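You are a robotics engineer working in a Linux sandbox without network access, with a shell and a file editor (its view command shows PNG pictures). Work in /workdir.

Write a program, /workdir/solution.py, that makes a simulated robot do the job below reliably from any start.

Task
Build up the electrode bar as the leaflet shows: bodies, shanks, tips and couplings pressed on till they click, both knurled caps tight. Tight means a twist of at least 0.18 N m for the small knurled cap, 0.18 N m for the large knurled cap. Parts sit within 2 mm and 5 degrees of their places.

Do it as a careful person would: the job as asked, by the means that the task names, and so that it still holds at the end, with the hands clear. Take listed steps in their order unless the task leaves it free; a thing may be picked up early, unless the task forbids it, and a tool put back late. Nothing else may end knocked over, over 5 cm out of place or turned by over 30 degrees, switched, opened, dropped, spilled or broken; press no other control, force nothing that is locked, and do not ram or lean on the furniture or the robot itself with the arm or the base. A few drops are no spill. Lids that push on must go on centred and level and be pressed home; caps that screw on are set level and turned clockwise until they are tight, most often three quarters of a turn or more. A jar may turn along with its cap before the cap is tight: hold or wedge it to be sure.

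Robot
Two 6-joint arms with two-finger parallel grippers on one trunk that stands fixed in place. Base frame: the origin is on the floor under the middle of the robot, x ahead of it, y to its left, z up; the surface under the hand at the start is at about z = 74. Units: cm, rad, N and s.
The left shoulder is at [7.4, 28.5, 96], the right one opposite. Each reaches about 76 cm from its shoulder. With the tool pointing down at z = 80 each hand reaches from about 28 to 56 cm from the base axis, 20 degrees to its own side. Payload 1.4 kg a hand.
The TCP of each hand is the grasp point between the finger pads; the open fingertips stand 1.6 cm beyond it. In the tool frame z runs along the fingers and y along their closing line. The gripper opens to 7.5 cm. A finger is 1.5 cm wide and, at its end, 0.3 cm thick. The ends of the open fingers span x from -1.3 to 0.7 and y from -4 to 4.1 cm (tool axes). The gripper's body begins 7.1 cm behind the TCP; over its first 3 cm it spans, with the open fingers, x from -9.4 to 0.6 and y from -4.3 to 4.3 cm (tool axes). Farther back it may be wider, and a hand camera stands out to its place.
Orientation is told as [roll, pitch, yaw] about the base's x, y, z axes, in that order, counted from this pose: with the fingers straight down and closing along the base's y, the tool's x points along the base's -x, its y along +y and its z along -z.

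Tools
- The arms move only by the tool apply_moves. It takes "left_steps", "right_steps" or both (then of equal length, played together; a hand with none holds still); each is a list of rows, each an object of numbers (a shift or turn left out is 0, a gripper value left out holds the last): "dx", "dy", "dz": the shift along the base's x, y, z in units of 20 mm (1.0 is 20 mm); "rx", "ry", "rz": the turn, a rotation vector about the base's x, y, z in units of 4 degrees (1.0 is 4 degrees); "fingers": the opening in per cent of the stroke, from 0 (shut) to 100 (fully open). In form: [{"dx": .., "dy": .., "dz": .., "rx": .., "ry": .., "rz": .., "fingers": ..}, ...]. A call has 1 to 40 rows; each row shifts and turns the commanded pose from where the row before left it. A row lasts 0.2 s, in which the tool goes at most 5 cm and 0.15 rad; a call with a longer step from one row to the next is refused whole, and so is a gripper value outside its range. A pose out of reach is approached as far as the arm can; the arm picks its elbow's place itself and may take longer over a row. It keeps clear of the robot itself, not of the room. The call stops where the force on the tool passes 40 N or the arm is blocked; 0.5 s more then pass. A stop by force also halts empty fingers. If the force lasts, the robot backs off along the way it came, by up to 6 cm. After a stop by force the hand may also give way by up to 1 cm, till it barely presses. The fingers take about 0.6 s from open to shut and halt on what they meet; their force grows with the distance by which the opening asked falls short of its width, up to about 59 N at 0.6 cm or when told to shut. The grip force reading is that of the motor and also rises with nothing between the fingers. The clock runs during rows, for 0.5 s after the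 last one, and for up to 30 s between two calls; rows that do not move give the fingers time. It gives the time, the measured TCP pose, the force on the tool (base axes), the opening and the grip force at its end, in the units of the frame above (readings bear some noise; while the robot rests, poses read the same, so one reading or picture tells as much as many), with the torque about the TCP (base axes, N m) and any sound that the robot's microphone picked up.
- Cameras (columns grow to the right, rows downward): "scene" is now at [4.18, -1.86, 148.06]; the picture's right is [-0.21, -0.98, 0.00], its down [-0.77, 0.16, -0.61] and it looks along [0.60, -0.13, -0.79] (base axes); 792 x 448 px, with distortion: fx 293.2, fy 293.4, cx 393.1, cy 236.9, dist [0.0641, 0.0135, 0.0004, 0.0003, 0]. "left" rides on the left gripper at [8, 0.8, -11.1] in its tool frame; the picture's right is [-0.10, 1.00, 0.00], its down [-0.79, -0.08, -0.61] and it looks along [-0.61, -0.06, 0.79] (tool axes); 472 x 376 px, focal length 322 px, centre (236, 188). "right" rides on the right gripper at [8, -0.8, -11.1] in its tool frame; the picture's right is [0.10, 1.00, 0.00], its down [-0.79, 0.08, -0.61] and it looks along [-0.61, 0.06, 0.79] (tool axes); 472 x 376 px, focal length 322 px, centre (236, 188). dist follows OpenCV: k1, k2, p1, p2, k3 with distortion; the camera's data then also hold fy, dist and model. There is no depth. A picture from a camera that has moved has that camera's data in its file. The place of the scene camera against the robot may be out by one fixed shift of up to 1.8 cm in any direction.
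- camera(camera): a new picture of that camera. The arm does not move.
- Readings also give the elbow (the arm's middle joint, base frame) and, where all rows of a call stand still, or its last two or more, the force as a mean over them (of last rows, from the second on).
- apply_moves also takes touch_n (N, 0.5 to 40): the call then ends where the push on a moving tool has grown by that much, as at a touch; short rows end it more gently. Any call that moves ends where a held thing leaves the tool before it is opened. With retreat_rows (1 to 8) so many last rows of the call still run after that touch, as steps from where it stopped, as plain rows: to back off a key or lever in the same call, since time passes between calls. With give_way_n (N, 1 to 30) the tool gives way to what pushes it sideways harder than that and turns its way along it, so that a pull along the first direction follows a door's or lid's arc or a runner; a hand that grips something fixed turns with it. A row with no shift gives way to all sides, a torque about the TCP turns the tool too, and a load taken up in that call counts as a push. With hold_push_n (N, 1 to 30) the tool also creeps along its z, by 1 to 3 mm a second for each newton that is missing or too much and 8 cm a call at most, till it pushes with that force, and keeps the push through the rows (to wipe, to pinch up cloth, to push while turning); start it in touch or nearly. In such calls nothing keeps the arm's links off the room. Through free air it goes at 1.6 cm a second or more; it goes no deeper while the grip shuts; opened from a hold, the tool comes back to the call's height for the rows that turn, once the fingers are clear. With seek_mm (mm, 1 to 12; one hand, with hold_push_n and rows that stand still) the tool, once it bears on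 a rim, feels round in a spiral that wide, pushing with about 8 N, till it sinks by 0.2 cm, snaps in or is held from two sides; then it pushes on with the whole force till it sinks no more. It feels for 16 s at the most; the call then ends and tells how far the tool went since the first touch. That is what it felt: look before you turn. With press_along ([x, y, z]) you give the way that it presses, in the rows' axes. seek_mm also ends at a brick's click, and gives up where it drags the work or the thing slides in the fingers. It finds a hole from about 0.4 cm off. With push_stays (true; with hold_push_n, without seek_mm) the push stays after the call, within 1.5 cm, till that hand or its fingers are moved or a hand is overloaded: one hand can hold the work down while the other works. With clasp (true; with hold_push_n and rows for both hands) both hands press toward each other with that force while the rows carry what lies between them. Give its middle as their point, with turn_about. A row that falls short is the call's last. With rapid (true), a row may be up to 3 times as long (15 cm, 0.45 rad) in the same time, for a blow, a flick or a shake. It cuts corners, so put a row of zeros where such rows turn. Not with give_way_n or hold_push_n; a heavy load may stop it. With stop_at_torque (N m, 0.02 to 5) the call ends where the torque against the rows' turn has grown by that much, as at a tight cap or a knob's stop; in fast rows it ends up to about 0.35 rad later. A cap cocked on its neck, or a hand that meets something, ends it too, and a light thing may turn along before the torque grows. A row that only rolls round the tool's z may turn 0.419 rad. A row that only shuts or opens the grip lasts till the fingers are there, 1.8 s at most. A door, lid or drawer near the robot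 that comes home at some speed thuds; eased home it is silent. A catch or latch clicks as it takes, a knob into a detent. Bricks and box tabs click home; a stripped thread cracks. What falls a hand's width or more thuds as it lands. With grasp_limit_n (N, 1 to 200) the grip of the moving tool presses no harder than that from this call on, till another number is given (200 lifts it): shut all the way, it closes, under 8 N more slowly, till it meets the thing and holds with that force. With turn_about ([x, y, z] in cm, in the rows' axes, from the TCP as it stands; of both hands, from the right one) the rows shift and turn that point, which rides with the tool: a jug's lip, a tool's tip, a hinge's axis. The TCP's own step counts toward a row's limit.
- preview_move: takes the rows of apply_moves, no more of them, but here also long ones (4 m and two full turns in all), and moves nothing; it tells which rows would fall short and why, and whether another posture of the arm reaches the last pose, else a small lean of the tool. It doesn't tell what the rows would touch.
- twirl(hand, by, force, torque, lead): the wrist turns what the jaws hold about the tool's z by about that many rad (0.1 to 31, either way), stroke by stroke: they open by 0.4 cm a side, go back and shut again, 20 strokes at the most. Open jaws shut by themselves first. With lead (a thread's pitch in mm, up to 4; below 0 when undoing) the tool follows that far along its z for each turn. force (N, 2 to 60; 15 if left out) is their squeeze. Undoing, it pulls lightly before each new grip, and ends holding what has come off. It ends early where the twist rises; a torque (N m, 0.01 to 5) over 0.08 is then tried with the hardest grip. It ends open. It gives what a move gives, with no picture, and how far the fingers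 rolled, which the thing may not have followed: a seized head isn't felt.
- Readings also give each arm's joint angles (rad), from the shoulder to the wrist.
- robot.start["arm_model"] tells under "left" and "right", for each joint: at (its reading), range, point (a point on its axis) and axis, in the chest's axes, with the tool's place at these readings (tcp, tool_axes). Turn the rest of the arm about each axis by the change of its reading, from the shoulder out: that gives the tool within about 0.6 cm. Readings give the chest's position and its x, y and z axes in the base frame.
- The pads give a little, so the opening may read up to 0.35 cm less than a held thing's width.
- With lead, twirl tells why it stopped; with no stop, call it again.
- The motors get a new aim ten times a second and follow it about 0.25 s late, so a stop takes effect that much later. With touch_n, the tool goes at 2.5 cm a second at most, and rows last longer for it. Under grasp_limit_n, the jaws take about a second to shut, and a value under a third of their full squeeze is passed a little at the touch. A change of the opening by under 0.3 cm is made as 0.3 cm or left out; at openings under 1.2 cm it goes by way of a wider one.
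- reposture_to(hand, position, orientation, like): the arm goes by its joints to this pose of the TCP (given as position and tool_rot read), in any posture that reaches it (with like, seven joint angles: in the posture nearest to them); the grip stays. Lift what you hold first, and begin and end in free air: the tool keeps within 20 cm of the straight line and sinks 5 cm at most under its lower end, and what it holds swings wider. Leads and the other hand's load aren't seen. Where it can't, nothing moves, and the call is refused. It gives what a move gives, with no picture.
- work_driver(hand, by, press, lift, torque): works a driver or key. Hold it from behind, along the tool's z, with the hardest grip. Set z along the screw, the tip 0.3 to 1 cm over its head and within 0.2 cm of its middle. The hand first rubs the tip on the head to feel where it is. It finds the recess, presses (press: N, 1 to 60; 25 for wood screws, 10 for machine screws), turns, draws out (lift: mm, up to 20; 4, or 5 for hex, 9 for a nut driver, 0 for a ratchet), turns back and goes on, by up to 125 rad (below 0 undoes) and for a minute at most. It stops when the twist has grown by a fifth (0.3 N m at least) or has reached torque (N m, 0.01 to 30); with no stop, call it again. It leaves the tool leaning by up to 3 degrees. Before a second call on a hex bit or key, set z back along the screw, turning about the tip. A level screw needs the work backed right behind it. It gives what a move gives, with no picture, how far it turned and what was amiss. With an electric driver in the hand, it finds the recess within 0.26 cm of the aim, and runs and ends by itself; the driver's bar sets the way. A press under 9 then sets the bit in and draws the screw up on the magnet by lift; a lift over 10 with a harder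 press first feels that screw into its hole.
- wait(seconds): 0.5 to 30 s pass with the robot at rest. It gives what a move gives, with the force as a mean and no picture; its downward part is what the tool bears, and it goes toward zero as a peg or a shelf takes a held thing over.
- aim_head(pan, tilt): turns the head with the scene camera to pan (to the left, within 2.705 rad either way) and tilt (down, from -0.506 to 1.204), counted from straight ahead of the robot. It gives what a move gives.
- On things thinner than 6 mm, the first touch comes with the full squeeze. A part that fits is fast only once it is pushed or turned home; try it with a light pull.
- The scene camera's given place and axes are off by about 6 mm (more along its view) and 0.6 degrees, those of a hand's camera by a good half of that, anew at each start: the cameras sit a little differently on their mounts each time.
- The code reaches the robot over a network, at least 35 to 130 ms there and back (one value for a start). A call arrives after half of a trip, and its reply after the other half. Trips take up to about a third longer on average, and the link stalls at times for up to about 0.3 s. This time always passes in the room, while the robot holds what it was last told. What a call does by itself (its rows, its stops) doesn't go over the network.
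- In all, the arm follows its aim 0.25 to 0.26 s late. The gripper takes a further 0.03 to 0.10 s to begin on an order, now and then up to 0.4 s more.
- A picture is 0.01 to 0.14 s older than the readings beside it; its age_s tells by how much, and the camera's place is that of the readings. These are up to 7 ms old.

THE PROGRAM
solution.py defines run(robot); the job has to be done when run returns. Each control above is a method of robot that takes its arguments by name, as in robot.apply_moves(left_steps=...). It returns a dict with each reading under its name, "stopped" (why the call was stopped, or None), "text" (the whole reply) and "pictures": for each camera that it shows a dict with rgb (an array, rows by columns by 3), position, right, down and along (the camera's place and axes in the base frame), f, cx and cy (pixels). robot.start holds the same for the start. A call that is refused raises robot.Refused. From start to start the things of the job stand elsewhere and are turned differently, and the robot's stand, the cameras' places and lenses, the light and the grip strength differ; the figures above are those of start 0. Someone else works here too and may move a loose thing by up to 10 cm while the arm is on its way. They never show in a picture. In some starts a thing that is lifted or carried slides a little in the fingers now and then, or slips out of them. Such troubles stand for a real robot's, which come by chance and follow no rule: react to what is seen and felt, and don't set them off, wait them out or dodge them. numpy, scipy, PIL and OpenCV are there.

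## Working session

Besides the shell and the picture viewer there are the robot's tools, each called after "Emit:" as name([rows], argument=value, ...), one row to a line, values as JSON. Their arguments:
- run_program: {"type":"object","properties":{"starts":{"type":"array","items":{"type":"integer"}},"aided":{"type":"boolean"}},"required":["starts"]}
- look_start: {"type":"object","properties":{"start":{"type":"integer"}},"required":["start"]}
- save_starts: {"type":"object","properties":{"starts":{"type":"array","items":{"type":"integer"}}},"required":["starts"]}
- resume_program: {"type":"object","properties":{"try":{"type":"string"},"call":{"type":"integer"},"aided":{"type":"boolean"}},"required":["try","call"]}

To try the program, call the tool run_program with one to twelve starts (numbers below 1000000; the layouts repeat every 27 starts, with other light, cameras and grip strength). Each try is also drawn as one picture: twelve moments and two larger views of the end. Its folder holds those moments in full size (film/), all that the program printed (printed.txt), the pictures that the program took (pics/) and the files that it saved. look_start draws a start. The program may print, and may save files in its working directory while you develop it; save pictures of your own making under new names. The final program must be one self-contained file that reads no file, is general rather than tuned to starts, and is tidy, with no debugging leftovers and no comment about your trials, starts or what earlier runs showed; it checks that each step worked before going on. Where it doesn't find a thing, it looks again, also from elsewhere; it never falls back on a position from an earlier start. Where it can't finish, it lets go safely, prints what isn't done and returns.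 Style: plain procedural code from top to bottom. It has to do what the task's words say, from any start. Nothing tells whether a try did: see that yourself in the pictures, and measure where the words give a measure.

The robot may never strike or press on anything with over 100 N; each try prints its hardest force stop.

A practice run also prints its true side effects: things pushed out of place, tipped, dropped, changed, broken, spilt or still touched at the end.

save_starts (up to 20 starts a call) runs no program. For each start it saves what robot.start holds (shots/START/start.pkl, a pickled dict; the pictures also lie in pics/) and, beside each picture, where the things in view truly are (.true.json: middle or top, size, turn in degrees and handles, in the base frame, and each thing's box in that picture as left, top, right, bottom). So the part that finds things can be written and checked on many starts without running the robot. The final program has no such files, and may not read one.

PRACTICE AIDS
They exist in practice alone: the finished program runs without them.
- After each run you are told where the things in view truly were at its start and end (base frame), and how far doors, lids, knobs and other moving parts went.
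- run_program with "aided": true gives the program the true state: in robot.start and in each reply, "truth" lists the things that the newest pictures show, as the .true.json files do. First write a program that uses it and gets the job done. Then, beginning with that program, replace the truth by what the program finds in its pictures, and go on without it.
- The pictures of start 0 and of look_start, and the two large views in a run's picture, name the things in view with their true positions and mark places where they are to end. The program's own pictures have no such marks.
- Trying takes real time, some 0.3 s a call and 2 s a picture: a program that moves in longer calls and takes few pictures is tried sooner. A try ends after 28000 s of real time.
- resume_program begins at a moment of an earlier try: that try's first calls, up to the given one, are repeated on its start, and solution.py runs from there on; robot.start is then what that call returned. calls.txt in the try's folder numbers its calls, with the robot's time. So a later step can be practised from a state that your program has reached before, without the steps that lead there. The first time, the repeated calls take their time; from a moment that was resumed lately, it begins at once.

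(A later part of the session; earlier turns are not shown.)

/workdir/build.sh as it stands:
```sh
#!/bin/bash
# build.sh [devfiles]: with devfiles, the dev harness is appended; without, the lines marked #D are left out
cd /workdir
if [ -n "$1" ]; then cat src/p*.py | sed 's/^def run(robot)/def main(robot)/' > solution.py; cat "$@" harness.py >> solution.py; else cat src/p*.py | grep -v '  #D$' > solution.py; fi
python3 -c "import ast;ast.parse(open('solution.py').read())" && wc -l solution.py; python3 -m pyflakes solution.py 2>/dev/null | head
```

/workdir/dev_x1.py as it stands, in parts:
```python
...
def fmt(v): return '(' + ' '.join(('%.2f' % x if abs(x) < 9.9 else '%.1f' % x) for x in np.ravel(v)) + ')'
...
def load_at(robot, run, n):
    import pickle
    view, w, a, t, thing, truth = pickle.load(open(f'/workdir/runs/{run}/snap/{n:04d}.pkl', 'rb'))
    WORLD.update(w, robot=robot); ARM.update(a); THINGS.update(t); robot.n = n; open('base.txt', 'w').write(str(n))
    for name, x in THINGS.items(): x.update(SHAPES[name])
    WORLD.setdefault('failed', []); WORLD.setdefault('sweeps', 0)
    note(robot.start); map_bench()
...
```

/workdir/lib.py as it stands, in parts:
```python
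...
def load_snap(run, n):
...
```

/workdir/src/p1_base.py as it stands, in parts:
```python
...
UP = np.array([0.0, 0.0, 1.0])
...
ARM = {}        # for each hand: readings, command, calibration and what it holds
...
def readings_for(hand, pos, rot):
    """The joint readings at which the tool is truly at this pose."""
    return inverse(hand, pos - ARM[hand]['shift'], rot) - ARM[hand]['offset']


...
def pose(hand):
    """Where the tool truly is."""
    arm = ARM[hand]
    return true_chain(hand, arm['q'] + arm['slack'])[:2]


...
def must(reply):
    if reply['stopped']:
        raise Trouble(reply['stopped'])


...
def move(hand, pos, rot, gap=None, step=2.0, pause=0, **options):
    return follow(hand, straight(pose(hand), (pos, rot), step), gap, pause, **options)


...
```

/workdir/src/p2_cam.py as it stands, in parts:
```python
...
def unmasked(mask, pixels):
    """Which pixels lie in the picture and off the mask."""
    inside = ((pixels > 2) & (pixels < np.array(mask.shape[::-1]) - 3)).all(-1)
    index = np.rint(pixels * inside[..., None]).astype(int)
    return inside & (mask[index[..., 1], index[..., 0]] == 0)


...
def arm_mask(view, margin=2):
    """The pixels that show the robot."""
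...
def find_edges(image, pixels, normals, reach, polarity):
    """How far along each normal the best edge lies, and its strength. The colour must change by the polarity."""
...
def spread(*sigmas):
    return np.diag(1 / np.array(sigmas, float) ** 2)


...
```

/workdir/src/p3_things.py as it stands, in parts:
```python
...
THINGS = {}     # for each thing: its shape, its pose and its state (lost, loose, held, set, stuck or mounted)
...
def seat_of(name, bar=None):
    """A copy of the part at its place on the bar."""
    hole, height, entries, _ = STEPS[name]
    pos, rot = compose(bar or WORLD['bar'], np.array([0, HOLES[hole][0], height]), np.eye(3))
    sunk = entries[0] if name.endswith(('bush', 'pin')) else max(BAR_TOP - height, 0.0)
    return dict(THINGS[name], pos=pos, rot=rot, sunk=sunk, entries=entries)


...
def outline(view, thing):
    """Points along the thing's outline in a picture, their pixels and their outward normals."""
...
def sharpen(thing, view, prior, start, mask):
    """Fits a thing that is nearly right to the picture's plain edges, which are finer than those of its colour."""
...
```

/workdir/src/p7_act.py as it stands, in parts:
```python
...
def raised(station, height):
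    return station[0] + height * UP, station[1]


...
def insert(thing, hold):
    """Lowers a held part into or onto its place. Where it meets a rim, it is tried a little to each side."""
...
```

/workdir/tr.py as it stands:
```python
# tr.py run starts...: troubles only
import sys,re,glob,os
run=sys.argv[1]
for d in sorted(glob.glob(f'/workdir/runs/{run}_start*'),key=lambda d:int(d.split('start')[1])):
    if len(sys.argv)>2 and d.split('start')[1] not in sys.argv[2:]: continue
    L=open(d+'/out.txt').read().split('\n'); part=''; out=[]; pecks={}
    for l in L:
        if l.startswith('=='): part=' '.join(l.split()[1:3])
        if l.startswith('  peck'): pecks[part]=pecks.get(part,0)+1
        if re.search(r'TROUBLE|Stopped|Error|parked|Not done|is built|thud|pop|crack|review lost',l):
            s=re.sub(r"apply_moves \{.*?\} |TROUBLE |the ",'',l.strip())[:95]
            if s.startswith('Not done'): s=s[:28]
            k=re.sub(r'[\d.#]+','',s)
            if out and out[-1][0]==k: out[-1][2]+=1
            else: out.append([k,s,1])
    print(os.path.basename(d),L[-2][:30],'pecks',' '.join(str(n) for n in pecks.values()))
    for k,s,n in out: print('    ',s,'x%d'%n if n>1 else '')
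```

Emit:
resume_program(try="028_start7", call=328, aided=true)

```text
start 7: the program ran to its end; ended at 524 s after 75 calls; force stops 0; side effects: el bush large is still touched; picture: runs/031_start7/film.png
truly, at the start (base frame, cm): small insulating bush middle [58.4, -17.8, 75.4], turned 75.0 degrees; small ceramic pin middle [54.3, -30.4, 77.1], turned 95.0 degrees; large insulating bush middle [47.2, -26.6, 75.4], turned 92.0 degrees; large ceramic pin middle [64.8, 7.5, 76.1], turned -39.0 degrees; long copper shank middle [42.9, 41.1, 75.1], turned 103.0 degrees; domed welding tip middle [46.9, 30.4, 75.1], turned 24.0 degrees; short copper shank middle [74.2, 35.9, 75.1], turned -1.0 degrees; domed welding tip middle [37.7, 9.2, 75.1], turned -7.0 degrees; small electrode body middle [53.5, -22.4, 75.3], turned 1.0 degrees; small knurled cap middle [39.8, 14.3, 75.4], turned 36.0 degrees; large electrode body middle [59.0, 6.6, 75.7], turned -77.0 degrees; large knurled cap middle [39.6, 1.4, 75.4], turned -134.0 degrees; blue water coupling middle [39.2, 25.6, 75.0], turned -140.0 degrees; red water coupling middle [45.8, 17.4, 75.0], turned -118.0 degrees; white stem holder middle [60.2, -28.1, 75.3], turned -72.0 degrees; black shank holder middle [61.2, 36.0, 75.4], turned -102.0 degrees
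truly, at the end (base frame, cm): long water tube middle [55.9, 40.0, 78.5], turned -102.0 degrees; short water tube middle [61.8, 38.7, 77.5], turned -102.0 degrees; small insulating bush middle [53.0, 7.2, 80.6], turned 151.0 degrees; large insulating bush middle [53.4, 1.0, 84.0], turned -8.0 degrees; large ceramic pin middle [64.8, 7.5, 76.1], turned -39.0 degrees; long copper shank middle [42.9, 41.1, 75.1], turned 103.0 degrees; domed welding tip middle [46.9, 30.4, 75.1], turned 24.0 degrees; short copper shank middle [74.2, 35.9, 75.1], turned -1.0 degrees; domed welding tip middle [37.7, 9.2, 75.1], turned -7.0 degrees; small electrode body middle [53.0, 7.2, 78.8], turned 157.0 degrees; small knurled cap middle [39.8, 14.3, 75.4], turned 36.0 degrees; large electrode body middle [53.0, 0.8, 78.8], turned -84.0 degrees; large knurled cap middle [39.6, 1.4, 75.4], turned -134.0 degrees; blue water coupling middle [39.2, 25.6, 75.0], turned -140.0 degrees; red water coupling middle [45.8, 17.4, 75.0], turned -118.0 degrees; leaflet middle [79.8, 3.7, 87.3], turned -95.0 degrees
```

```bash
cd /workdir; cat runs/031_start7/out.txt | cut -c1-200
```

```text
(33.7 62.9 38.6 55.9 93.9 20.3) 0.23857555419729815
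step 0.8 1
(0.11 0.35 -0.07) (0.09 0.34 -0.12) (0.08 0.34 -0.12) (0.08 0.34 -0.13) (0.08 0.34 -0.13) (0.22 0.40 -0.40 -0.40 -0.05 0.11)
(0.05 0.56 0.63) (0.06 0.56 0.64) (0.06 0.56 0.64) (0.06 0.55 0.64) (0.06 0.55 0.64) (0.43 0.69 -2.68 1.28 -0.01 0.12)
(-0.16 0.21 -0.47) (-0.15 0.21 -0.44) (-0.15 0.22 -0.44) (-0.15 0.22 -0.43) (-0.15 0.22 -0.43) (0.33 1.15 -1.34 0.73 0.26 0.20)
(-0.17 0.20 -0.32) (-0.17 0.20 -0.32) (-0.17 0.20 -0.32) (-0.17 0.20 -0.32) (-0.18 0.22 -0.31) (0.20 0.81 -0.95 0.62 -0.19 0.39)
(0.02 0.34 0.38) (0.03 0.34 0.40) (0.03 0.34 0.40) (0.03 0.34 0.40) (0.03 0.34 0.40) (0.28 -0.26 -0.28 -0.12 0.06 0.13)
step 0.1 1
(-0.10 0.17 -0.25) (-0.10 0.17 -0.25) (-0.10 0.16 -0.25) (-0.10 0.16 -0.25) (-0.10 0.16 -0.25) (0.08 -0.31 1.17 -0.96 -0.27 0.42)
(-0.12 0.05 -0.46) (-0.11 0.04 -0.41) (-0.10 0.04 -0.41) (-0.09 0.05 -0.43) (-0.09 0.05 -0.43) (0.02 0.09 0.76 -0.66 -0.23 0.03)
(0.02 0.18 -0.10) (-0.01 0.22 -0.13) (-0.01 0.22 -0.14) (-0.01 0.22 -0.14) (-0.01 0.22 -0.14) (0.22 0.06 0.23 -0.50 0.11 0.10)
(-0.08 0.37 -0.11) (-0.08 0.37 -0.10) (-0.08 0.37 -0.10) (-0.08 0.37 -0.10) (-0.08 0.37 -0.10) (0.33 0.13 0.01 -0.39 -0.05 0.20)
(-0.17 0.23 -0.20) (-0.17 0.22 -0.20) (-0.17 0.22 -0.20) (-0.17 0.22 -0.20) (-0.17 0.22 -0.20) (0.26 0.20 0.02 -0.05 -0.03 0.24)
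step 0.8 6
(-0.19 0.14 -0.15) (-0.19 0.14 -0.15) (-0.19 0.14 -0.15) (-0.19 0.14 -0.15) (-0.18 0.14 -0.15) (0.20 -0.15 0.61 -0.32 -0.00 0.29)
(0.05 0.09 -0.18) (0.05 0.09 -0.18) (0.05 0.09 -0.18) (0.05 0.09 -0.18) (0.05 0.09 -0.18) (0.02 -0.18 0.81 -0.85 -0.06 0.12)
(-0.14 0.28 -0.22) (-0.14 0.28 -0.22) (-0.15 0.28 -0.22) (-0.15 0.28 -0.23) (-0.15 0.28 -0.23) (0.36 0.59 -0.67 0.30 0.12 0.12)
(-0.05 0.32 0.05) (-0.05 0.32 0.06) (-0.05 0.31 0.06) (-0.04 0.31 0.06) (-0.04 0.31 0.06) (0.20 0.10 -0.28 -0.09 -0.26 0.16)
(0.09 0.14 -0.22) (0.09 0.14 -0.22) (0.09 0.14 -0.22) (0.09 0.14 -0.22) (0.09 0.14 -0.22) (0.06 0.65 -0.76 0.06 -0.03 0.02)
real 48 cpu 1
```

```bash
cd /workdir; cat > dev_m.py <<'E'
def reach2(hand, pos, rot, tolerance, point, step, later, gain, n=6):
    arm = ARM[hand]
    for i in range(n):
        must(move(hand, pos, rot, step=later if i else step, pause=1))
        now = pose(hand)
        if np.linalg.norm((now[0] - pos + (now[1] - rot) @ point) * [1, 1, 0.4]) < tolerance:
            break
        arm['trim'] = np.clip(arm['trim'] + gain * (readings_for(hand, pos, rot) - arm['q'] - arm['slack']), -0.02, 0.02)
    return i + 1
def main(robot):
    load_at(robot, '028_start7', 328)
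    hand = 'right'; arm = ARM[hand]
    p0, r0 = pose(hand); p0 = p0 + 1.5 * UP
    pt = THINGS['large bush']['grasp'][0]
    rng = np.random.default_rng(1)
    for first, later, gain, down, up in ((0.8, 0.8, 0.5, 0.25, 0.8), (0.1, 0.05, 0.5, 0.1, 0.2), (0.15, 0.1, 0.3, 0.15, 0.3)):
        A, B, N = [], [], []
        for i in range(10):
            p = p0 + rng.uniform(-.2, .2, 3) * [1, 1, 0]
            N.append(reach2(hand, p, r0, 0.08, pt, first, later, gain))
            now = pose(hand); A.append(now[0] - p + (now[1] - r0) @ pt)
            move(hand, p - 0.6 * UP, r0, step=down, pause=1)
            now = pose(hand); B.append(now[0] - p + (now[1] - r0) @ pt)
            arm['trim'] = np.zeros(6) if first > 0.5 else arm['trim']
            move(hand, *raised(pose(hand), 0.6), step=up, pause=1)
        print(first, later, gain, 'n', np.mean(N), 'above', fmt(np.mean(A, 0)), fmt(np.std(A, 0)), 'down', fmt(np.mean(B, 0)), fmt(np.std(B, 0)))
E
./build.sh dev_x1.py dev_m.py; python3 tr.py 028 | grep pecks
```

```text
2147 solution.py
028_start0 real 133 cpu 17 pecks 
028_start2 real 1090 cpu 41 pecks 1 2 11 1 1 2 1 1 2 2
028_start4 real 440 cpu 32 pecks 1 2 3 1
028_start6 real 1182 cpu 47 pecks 11 2 1 1 1 1 1 2
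028_start7 real 750 cpu 34 pecks 6 2 1 22 1
028_start11 real 1832 cpu 68 pecks 2 12 1 5 1 1 1 1 4 2 4 4 10 2 50
028_start12 real 692 cpu 43 pecks 2 4 5 1 1 1
028_start14 real 280 cpu 25 pecks 4
```

Emit:
resume_program(try="028_start7", call=328, aided=false)

```text
start 7: the program ran to its end; ended at 755 s after 192 calls; force stops 0; side effects: el bush large is still touched; picture: runs/032_start7/film.png
truly, at the start (base frame, cm): small insulating bush middle [58.4, -17.8, 75.4], turned 75.0 degrees; small ceramic pin middle [54.3, -30.4, 77.1], turned 95.0 degrees; large insulating bush middle [47.2, -26.6, 75.4], turned 92.0 degrees; large ceramic pin middle [64.8, 7.5, 76.1], turned -39.0 degrees; long copper shank middle [42.9, 41.1, 75.1], turned 103.0 degrees; domed welding tip middle [46.9, 30.4, 75.1], turned 24.0 degrees; short copper shank middle [74.2, 35.9, 75.1], turned -1.0 degrees; domed welding tip middle [37.7, 9.2, 75.1], turned -7.0 degrees; small electrode body middle [53.5, -22.4, 75.3], turned 1.0 degrees; small knurled cap middle [39.8, 14.3, 75.4], turned 36.0 degrees; large electrode body middle [59.0, 6.6, 75.7], turned -77.0 degrees; large knurled cap middle [39.6, 1.4, 75.4], turned -134.0 degrees; blue water coupling middle [39.2, 25.6, 75.0], turned -140.0 degrees; red water coupling middle [45.8, 17.4, 75.0], turned -118.0 degrees; white stem holder middle [60.2, -28.1, 75.3], turned -72.0 degrees; black shank holder middle [61.2, 36.0, 75.4], turned -102.0 degrees
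truly, at the end (base frame, cm): long water tube middle [55.9, 40.0, 78.5], turned -102.0 degrees; short water tube middle [61.8, 38.7, 77.5], turned -102.0 degrees; small insulating bush middle [53.0, 7.2, 80.6], turned 151.0 degrees; large insulating bush middle [53.3, 1.2, 86.0], turned -7.0 degrees; large ceramic pin middle [64.8, 7.5, 76.1], turned -39.0 degrees; long copper shank middle [42.9, 41.1, 75.1], turned 103.0 degrees; domed welding tip middle [46.9, 30.4, 75.1], turned 24.0 degrees; short copper shank middle [74.2, 35.9, 75.1], turned -1.0 degrees; domed welding tip middle [37.7, 9.2, 75.1], turned -7.0 degrees; small electrode body middle [53.0, 7.2, 78.8], turned 157.0 degrees; small knurled cap middle [39.8, 14.3, 75.4], turned 36.0 degrees; large electrode body middle [53.0, 0.8, 78.8], turned -84.0 degrees; large knurled cap middle [39.6, 1.4, 75.4], turned -134.0 degrees; blue water coupling middle [39.2, 25.6, 75.0], turned -140.0 degrees; red water coupling middle [45.8, 17.4, 75.0], turned -118.0 degrees; leaflet middle [79.8, 3.7, 87.3], turned -95.0 degrees
```

```bash
cd /workdir; cat runs/032_start7/out.txt | cut -c1-200
```

```text
0.8 0.8 0.5 n 4.2 above (0.02 0.02 0.05) (0.12 0.07 0.18) down (-0.06 0.00 -0.59) (0.16 0.10 0.21)
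0.1 0.05 0.5 n 5.0 above (0.05 0.04 0.04) (0.18 0.13 0.43) down (0.02 0.01 -0.51) (0.12 0.08 0.24)
0.15 0.1 0.3 n 4.0 above (0.03 0.01 0.03) (0.06 0.05 0.15) down (0.00 -0.00 -0.60) (0.10 0.08 0.31)
real 210 cpu 1
```

```bash
cd /workdir; cat > tmp/peckstat.py <<'E'
import sys,re,glob,numpy as np
np.set_printoptions(precision=2,suppress=True,linewidth=200)
from collections import defaultdict
S=defaultdict(list); F=defaultdict(list)
for run in sys.argv[1:]:
  for d in glob.glob(f'/workdir/runs/{run}_start*'):
    part=None; pk=[]; seat=None
    for l in open(d+'/out.txt'):
        if l.startswith('=='): part=l.split()[2]
        v=lambda s: np.array([float(x) for x in s.split()])
        m=re.match(r'  seat \((.*?)\)',l)
        if m: seat=v(m.group(1))[:2]; pk=[]
        m=re.match(r'  peck (\S+) \((.*?)\) from \((.*?)\) to \((.*?)\)',l)
        if m: pk.append((float(m.group(1)),v(m.group(2))+v(m.group(4))[:2]-seat,v(m.group(4))[2],v(m.group(2))+v(m.group(3))[:2]-seat))
        if l.startswith('  in ') and pk:
            for e in dict.fromkeys(p[0] for p in pk):
                ps=[p for p in pk if p[0]==e]; key=part+(' 2nd' if e!=pk[0][0] else '')
                S[key].append((np.linalg.norm(ps[-1][1]),np.linalg.norm(ps[-1][3]-ps[-1][1]),len(ps)))
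                F[key]+=[np.linalg.norm(p[1]-ps[-1][1]) for p in ps[:-1]]
            pk=[]
for k in S:
    s=np.array(S[k]); print(k,len(s),'hole off',np.sort(s[:,0])[::max(1,len(s)//8)],'max %.2f'%s[:,0].max(),'n',s[:,2].astype(int)); print('    fails at',np.sort(F[k])[:12])
E
python3 tmp/peckstat.py 028 030 027 025
```

```text
body 13 hole off [0.06 0.06 0.07 0.12 0.12 0.14 0.15 0.16 0.16 0.19 0.21 0.22 0.23] max 0.23 n [ 6  2  4  2 12  2  4 11  2  1  2  1  2]
    fails at [0.09 0.12 0.14 0.14 0.15 0.15 0.15 0.16 0.17 0.18 0.22 0.22]
bush 12 hole off [0.02 0.02 0.04 0.05 0.06 0.06 0.07 0.09 0.1  0.17 0.17 0.37] max 0.37 n [ 1 22  1  5  5  1  1  1 11  1  3  1]
    fails at [0.04 0.09 0.13 0.17 0.17 0.19 0.21 0.21 0.21 0.24 0.25 0.27]
pin 9 hole off [0.04 0.04 0.05 0.05 0.07 0.1  0.11 0.16 0.29] max 0.29 n [1 1 1 1 1 1 1 1 2]
    fails at [0.51]
cap 6 hole off [0.01 0.03 0.06 0.11 0.33 1.4 ] max 1.40 n [1 1 1 2 1 1]
    fails at [0.45]
tube 12 hole off [0.03 0.06 0.08 0.09 0.09 0.1  0.1  0.1  0.12 0.15 0.16 0.18] max 0.18 n [1 1 1 1 1 1 1 1 1 1 1 1]
    fails at []
tube 2nd 12 hole off [0.03 0.06 0.09 0.09 0.09 0.1  0.12 0.14 0.16 0.18 0.29 0.36] max 0.36 n [3 1 1 1 1 3 1 1 1 1 1 1]
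    fails at [0.11 0.26 0.26 0.31]
shank 10 hole off [0.04 0.07 0.08 0.13 0.15 0.16 0.17 0.2  0.22 0.28] max 0.28 n [1 1 1 1 1 1 1 1 1 1]
    fails at []
shank 2nd 10 hole off [0.15 0.16 0.18 0.2  0.23 0.23 0.32 0.39 0.42 0.8 ] max 0.80 n [ 3  3 11  6  4  3  6  1  4  5]
    fails at [0.14 0.18 0.22 0.3  0.32 0.34 0.38 0.38 0.41 0.43 0.44 0.44]
tip 2 hole off [0.14 0.4 ] max 0.40 n [10  2]
    fails at [0.3  0.3  0.34 0.42 0.44 0.51 0.59 0.62 0.74 0.74]
coupling 2 hole off [0.3  0.43] max 0.43 n [2 4]
    fails at [0.6  0.65 0.8  0.88]
```

```bash
cd /workdir; sed -n 85,112p lib.py; grep -H "  check" runs/028_start*/out.txt | cut -c6-130
```

```text
def closeup(view, thing, half=4.0, size=200, ev=False):
    m = middle_of(thing); c = project(view, m); r = half * view['f'] / np.linalg.norm(m - view['pos']); k = size / (2 * r)
    M = np.array([[-k, 0, size / 2 + k * c[0]], [0, -k, size / 2 + k * c[1]]])
    src = np.clip(view.get('raw', view['image']), 0, 255).astype(np.uint8) if not ev else np.dstack([(127 + 127 * weighed(view, thing)).astype(np.uint8)] * 3)
    im = cv2.warpAffine(src, M, (size, size), flags=cv2.INTER_CUBIC)
    for p in outline(view, thing)[1]: cv2.circle(im, tuple(int(round(x)) for x in M @ np.r_[p, 1]), 0, (255, 0, 255), 1)
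    cv2.putText(im, '%s %.2f' % (thing['name'], thing.get('fit', 0)), (2, 10), 0, .4, (255, 255, 0), 1)
    return im
exec(open('/workdir/dev_x1.py').read())
class _R: truth = None; n = 0; t = 0
def load_snap(run, n):
    view, w, a, t, thing, truth = pickle.load(open(f'/workdir/runs/{run}/snap/{n:04d}.pkl', 'rb'))
    WORLD.clear(); ARM.clear(); THINGS.clear(); WORLD.update(w, robot=_R); ARM.update(a); THINGS.update(t); _R.truth = truth; _R.n = n
    for name, x in THINGS.items(): x.update(SHAPES[name])
    thing.update(SHAPES[thing['name']])
    R = _cache.setdefault(run, None) or records(run); _cache[run] = R
    base = int(open(f'/workdir/runs/{run}/base.txt').read()) if os.path.exists(f'/workdir/runs/{run}/base.txt') else 0
    i = n - base
    while R[i][0] != 'camera': i -= 1
    view['raw'] = R[i][2]['pictures'][view['name']]['rgb']; view['image'] = cv2.GaussianBlur(view['raw'].astype(np.float32), (0, 0), 0.6)
    return view, thing
_cache = {}
def with_bar(view, camera, k=2, things=()):
    im = cv2.resize(view['raw'], None, fx=k, fy=k, interpolation=cv2.INTER_CUBIC)
    for p in (project(camera, BAR_EDGES[0]) + .5) * k - .5: cv2.circle(im, (int(round(p[0])), int(round(p[1]))), 1, (0, 255, 255), -1)
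    for t in things:
        for p in (outline(view, t)[1] + .5) * k - .5: cv2.circle(im, (int(round(p[0])), int(round(p[1]))), 0, (255, 0, 255), 1)
    return np.ascontiguousarray(im[::-1, ::-1])
028_start11/out.txt:  check (1.00 0.58 0.53 0.48) 1.00 (0.02 0.00 0.00) T[0.17 0.10 -0.00 t0/0] #264
028_start11/out.txt:  check (0.90 0.59 0.52 0.50) 1.00 (0.01 -0.09 -0.02) T[0.20 0.20 -0.00 t0/0] #319
028_start11/out.txt:  check (0.78 0.86 0.89 0.57) 1.00 (-0.03 -0.05 0.00) T[0.17 0.10 -0.02 t0/0] #344
028_start11/out.txt:  check (0.76 0.44 0.25 0.35) 1.00 (0.02 0.04 0.03) T[0.17 0.10 -0.02 t0/0] #347
028_start11/out.txt:  check (0.94 0.56 0.29 0.05) 1.00 (0.09 0.01 0.05) T[0.20 0.10 -0.02 t0/0] #373
028_start11/out.txt:  check (0.93 0.74 0.71 0.67 0.66 0.74) 1.00 (0.00 0.04 -0.01) T[0.14 0.10 -0.00 t0/0] #654
028_start11/out.txt:  check (0.91 0.78 0.68 0.63 0.55 0.49) 0.87 (0.00 -0.01 0.02) T[0.22 0.10 -0.00 t0/0] #689
028_start12/out.txt:  check (1.00 0.56 0.52 0.46) 1.00 (0.01 -0.03 -0.02) T[-0.08 0.21 -0.00 t0/0] #262
028_start12/out.txt:  check (1.00 0.58 0.52 0.49) 1.00 (0.04 0.07 -0.00) T[-0.12 0.11 -0.00 t0/0] #313
028_start12/out.txt:  check (0.86 0.83 0.84 0.72) 1.00 (-0.00 -0.00 0.00) T[-0.08 0.11 -0.02 t0/0] #337
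028_start12/out.txt:  check (0.47 0.42 0.25 0.31) 1.00 (0.03 -0.01 0.00) T[-0.08 0.11 -0.02 t0/0] #340
028_start12/out.txt:  check (0.94 0.43 0.17 0.12) 1.00 (0.07 -0.07 0.06) T[-0.08 0.11 -0.02 t0/0] #343
028_start12/out.txt:  check (0.55 0.12 0.29 0.33) 1.00 (-0.00 -0.04 -0.01) T[-0.12 0.11 -0.02 t0/0] #368
028_start12/out.txt:  check (0.22 0.31 0.30 0.21) 1.00 (0.00 -0.02 0.00) T[-0.12 0.11 -0.02 t0/0] #371
028_start12/out.txt:  check (0.34 0.28 0.15 0.09) 1.00 (0.01 -0.03 0.02) T[-0.12 0.11 -0.02 t0/0] #374
028_start2/out.txt:  check (0.92 0.52 0.46 0.38) 1.00 (-0.01 -0.04 0.06) T[0.17 -0.04 0.00 t0/0] #289
028_start2/out.txt:  check (0.86 0.59 0.54 0.41) 1.00 (0.01 -0.04 -0.01) T[0.21 -0.04 0.00 t0/0] #315
028_start2/out.txt:  check (0.92 0.27 0.26 0.29) 1.00 (-0.03 -0.06 0.01) T[0.17 -0.04 -0.01 t0/0] #340
028_start2/out.txt:  check (1.00 0.28 0.10 0.07) 1.00 (0.05 -0.00 0.05) T[0.31 -0.04 -0.01 t0/0] #372
028_start2/out.txt:  check (1.00 0.71 0.65 0.60 0.57 0.70) 0.77 (-0.01 0.03 -0.00) T[0.13 -0.04 0.00 t0/0] #640
028_start2/out.txt:  check (0.42 0.47 0.42 0.41 0.35 0.30) 0.89 (0.01 -0.01 0.00) T[0.24 -0.04 0.00 t0/0] #669
028_start2/out.txt:  check (1.00 1.00 0.60 0.53 0.50 0.50) 0.71 (0.03 0.03 0.01) T[0.24 -0.04 0.00 t0/0] #672
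028_start2/out.txt:  check (1.00 0.73 0.68 0.64 0.55 0.54) 0.79 (0.03 -0.01 0.02) T[0.24 -0.04 0.00 t0/0] #675
028_start4/out.txt:  check (0.91 0.55 0.49 0.48) 1.00 (-0.02 -0.02 -0.00) T[0.08 -0.07 -0.00 t0/0] #231
028_start4/out.txt:  check (1.00 0.59 0.51 0.45) 1.00 (0.01 0.02 0.00) T[0.04 -0.07 -0.00 t0/0] #255
028_start6/out.txt:  check (1.00 0.60 0.53 0.49) 1.00 (0.04 -0.05 -0.02) T[0.07 -0.05 0.00 t0/0] #287
028_start6/out.txt:  check (0.81 0.62 0.54 0.51) 1.00 (-0.02 -0.01 0.01) T[0.09 -0.05 0.00 t0/0] #312
028_start6/out.txt:  check (0.57 0.50 0.21 0.17) 1.00 (0.05 -0.02 0.03) T[0.07 0.05 -0.01 t0/0] #355
028_start6/out.txt:  check (0.73 0.38 0.19 0.12) 1.00 (-0.03 -0.06 -0.00) T[0.07 0.05 -0.01 t0/0] #358
028_start6/out.txt:  check (0.68 0.50 0.19 0.14) 1.00 (-0.06 0.02 0.03) T[0.09 -0.05 -0.01 t0/0] #383
028_start7/out.txt:  check (1.00 0.59 0.51 0.45) 1.00 (0.01 -0.04 -0.03) T[0.12 0.16 -0.00 t0/0] #244
028_start7/out.txt:  check (1.00 0.59 0.53 0.46) 1.00 (-0.00 -0.04 -0.00) T[0.05 0.16 -0.00 t0/0] #487
028_start7/out.txt:  check (0.62 0.62 0.20 0.09) 1.00 (0.05 -0.01 0.01) T[0.12 0.16 -0.02 t0/0] #515
028_start7/out.txt:  check (0.64 0.24 0.10 0.23) 1.00 (0.04 0.06 0.02) T[0.12 0.16 -0.02 t0/0] #518
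```

```bash
cd /workdir; cat > tmp/chk.py <<'E'
import sys,re,glob; sys.path.insert(0,'/workdir')
from lib import *
for d in sorted(glob.glob('/workdir/runs/028_start*')):
    run=os.path.basename(d)
    for l in open(d+'/out.txt'):
        m=re.match(r'  check .* #(\d+)',l)
        if not m: continue
        view,th=load_snap(run,int(m.group(1)))
        if 'bush' in th['name'] and run!='028_start12' and run!='028_start2': continue
        def sc(seat):
            lifts=np.arange(0,2,0.6); out=[]
            for lift in lifts:
                g=dict(seat,pos=seat['pos']+lift*UP,sunk=max(seat['sunk']-lift,0.0))
                f=sharpen(g,view,spread(.08,.08,.08,.02,.02,.1),g,arm_mask(view))
                pts,px,nn=outline(view,f); seen=unmasked(arm_mask(view),px)
                sh,st=find_edges(view['image'],px[seen],nn[seen],2,np.zeros((seen.sum(),3)))
                out.append((f['fit'],np.mean((np.abs(sh)<.9)*np.minimum(st/12,1))))
            return np.array(out).T
        seat=seat_of(th['name']); seat['pos']=th['pos'].copy()
        a=sc(seat); s=''
        if 'bush' in th['name']:
            p=seat_of(th['name'].replace('bush','pin')); p['pos']+=th['pos']-seat_of(th['name'])['pos']; b=sc(p); s='null pin '+fmt(b[0])+fmt(b[1])
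        print(run[9:],th['name'],fmt(a[0]),fmt(a[1]),s)
E
./build.sh dev_x1.py >/dev/null; python3 tmp/chk.py
```

```text
11 small pin (0.89 0.86 0.79 0.80) (0.89 0.86 0.79 0.77) 
11 small pin (1.00 0.16 0.17 0.43) (1.00 0.19 0.18 0.38) 
11 large pin (0.94 0.11 0.10 0.18) (0.93 0.14 0.08 0.15) 
11 long tube (0.88 0.70 0.67 0.64) (0.88 0.65 0.65 0.64) 
11 short tube (0.91 0.81 0.67 0.65) (0.84 0.71 0.56 0.58) 
12 small bush (0.73 0.46 0.40 0.42) (0.70 0.43 0.35 0.38) null pin (0.62 0.35 0.33 0.21)(0.60 0.31 0.29 0.17)
12 large bush (0.73 0.68 0.48 0.41) (0.73 0.70 0.49 0.41) null pin (0.58 0.24 0.26 0.18)(0.57 0.21 0.29 0.19)
12 small pin (0.89 0.75 0.68 0.74) (0.89 0.78 0.70 0.69) 
12 small pin (0.89 0.57 0.23 0.28) (0.86 0.55 0.24 0.29) 
12 small pin (0.95 0.33 0.28 0.42) (0.95 0.34 0.22 0.41) 
12 large pin (0.92 0.37 0.43 0.48) (0.90 0.43 0.35 0.38) 
12 large pin (0.44 0.38 0.28 0.15) (0.42 0.39 0.29 0.14) 
12 large pin (0.82 0.39 0.23 0.11) (0.76 0.35 0.21 0.14) 
2 small bush (0.92 0.79 0.68 0.67) (0.91 0.76 0.68 0.62) null pin (0.43 0.43 0.46 0.29)(0.39 0.40 0.37 0.26)
2 large bush (0.89 0.70 0.70 0.67) (0.89 0.68 0.65 0.62) null pin (0.44 0.41 0.31 0.40)(0.40 0.39 0.23 0.26)
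2 small pin (0.94 0.31 0.29 0.38) (0.96 0.28 0.29 0.36) 
2 large pin (0.89 0.36 0.37 0.52) (0.89 0.36 0.29 0.41) 
2 long tube (0.94 0.67 0.64 0.54) (0.82 0.53 0.57 0.54) 
2 short tube (0.97 0.86 0.75 0.81) (0.85 0.78 0.74 0.75) 
2 short tube (0.96 0.58 0.54 0.51) (0.82 0.52 0.50 0.49) 
2 short tube (1.00 0.82 0.68 0.61) (0.88 0.75 0.66 0.58) 
6 small pin (0.86 0.69 0.32 0.55) (0.85 0.68 0.24 0.38) 
6 small pin (0.93 0.66 0.38 0.34) (0.93 0.67 0.37 0.36) 
6 large pin (0.83 0.53 0.30 0.30) (0.83 0.50 0.31 0.26) 
7 small pin (0.85 0.95 0.34 0.33) (0.85 0.98 0.35 0.32) 
7 small pin (0.85 0.38 0.32 0.35) (0.85 0.34 0.30 0.35) 
```

```bash
cd /workdir; cat > tmp/instat.py <<'E'
import sys,re,glob,numpy as np
from collections import defaultdict
S=defaultdict(list)
for run in sys.argv[1:]:
  for d in glob.glob(f'/workdir/runs/{run}_start*'):
    for l in open(d+'/out.txt'):
        if l.startswith('=='): part=l.split()[2]
        m=re.match(r'  in \(\S+ \S+ (\S+)\)',l)
        if m: S[part].append(float(m.group(1)))
for k in S: print(k,sorted(S[k]))
E
python3 tmp/instat.py 028 030 027 025; sed -n '/== small cap/,/== large cap/p' runs/028_start11/out.txt | cut -c1-150 | grep -v held | head -50
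```

```text
body [0.02, 0.02, 0.05, 0.07, 0.08, 0.09, 0.09, 0.11, 0.14, 0.15, 0.16, 0.46, 1.06]
bush [0.03, 0.29, 0.32, 0.37, 0.38, 0.4, 0.4, 0.46, 0.5, 0.55, 0.63, 0.75]
pin [-0.2, -0.08, -0.04, 0.0, 0.01, 0.06, 0.09, 0.09, 0.14]
cap [0.09, 0.09, 0.24, 0.27, 1.59, 1.82]
tube [-0.5, -0.44, -0.4, -0.28, -0.24, -0.21, -0.21, -0.14, -0.04, 0.01, 0.1, 0.24]
shank [-0.15, -0.02, 0.12, 0.21, 0.24, 0.26, 0.38, 0.46, 0.49, 0.96]
tip [0.2, 0.32]
coupling [-0.06, 0.18]
== small cap t 523.9
  examine (53.1 -52.8 75.4) fit 0.95 seen 1.00 lead 1.00 T[0.45 -0.31 0.00 t0/0] #376
  plan 0.0 r s0 l2.0 c0.0 yaw-130 -> r s0 l2.0 c0.0 yaw100 
  take 0.93 0.85 (-0.14 -0.02 0.10) T[0.30 -0.33 0.11 t0/0] #379
  #383 shut 2.54 err (-0.05 0.07 0.03) 0.2deg gap 2.46
  plan 0.0 r sinf l0.0 c0.0 yaw70 -> r sinf l0.0 c0.0 yaw100 
  seat (0.09 0.07 0.10) (0.13 0.08)
  peck 3.9 (0.09 0.07) from (-0.06 -0.03 4.40) to (-0.28 -0.17 2.69) F (-0.40 0.50 0.00)
  in (0.26 -0.27 1.59) F (4.00 2.70 9.30)
  left T[-0.03 0.30 -0.30 t0/2]
  turning right 0.0 2.0 1.2443454447464477 119.99999999999999
  #406 shut 2.54 err (-0.00 -0.06 -0.16) 0.2deg gap 2.46
  stroke 117 117 (4.30 1.50 3.90) -0.37
  stroke 117 234 (-4.10 -1.90 3.40) -0.58
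  stroke 117 351 (4.50 1.20 4.40) -0.34
  stroke 117 468 (-1.30 -2.00 3.50) -0.42
  stroke 117 585 (4.70 1.60 4.30) -0.32
  stroke 117 702 (3.70 0.10 5.80) 0.03
  stroke 117 820 (3.10 0.80 6.00) -0.16
  stroke 117 937 (6.40 2.90 5.70) 0.14
  stroke 117 1054 (3.70 -1.40 7.80) 0.01
   !! #497 t=754.5 apply_moves {'stop_at_torque': 0.3} ['stopped in row 8 (right hand): the torque grew by the amount asked; the commanded pose is now
    twist 0.04 (4.40 3.50 4.90)
    twist 0.24 (1.40 0.50 4.70)
    twist 0.35 (3.70 1.50 4.90)
    twist 0.45 (12.4 4.80 5.00)
  stroke 36 1091 (12.4 4.80 5.00) 0.03
  left T[0.17 0.10 0.40 t0/0] [{'name': 'small knurled cap', 'centre': [48.0, -7.8, 81.7], 'size': [2.6, 2.6, 2.8], 'yaw': -87.0, 'tilt': 0, 'foot_top
== large cap t 763.4
```

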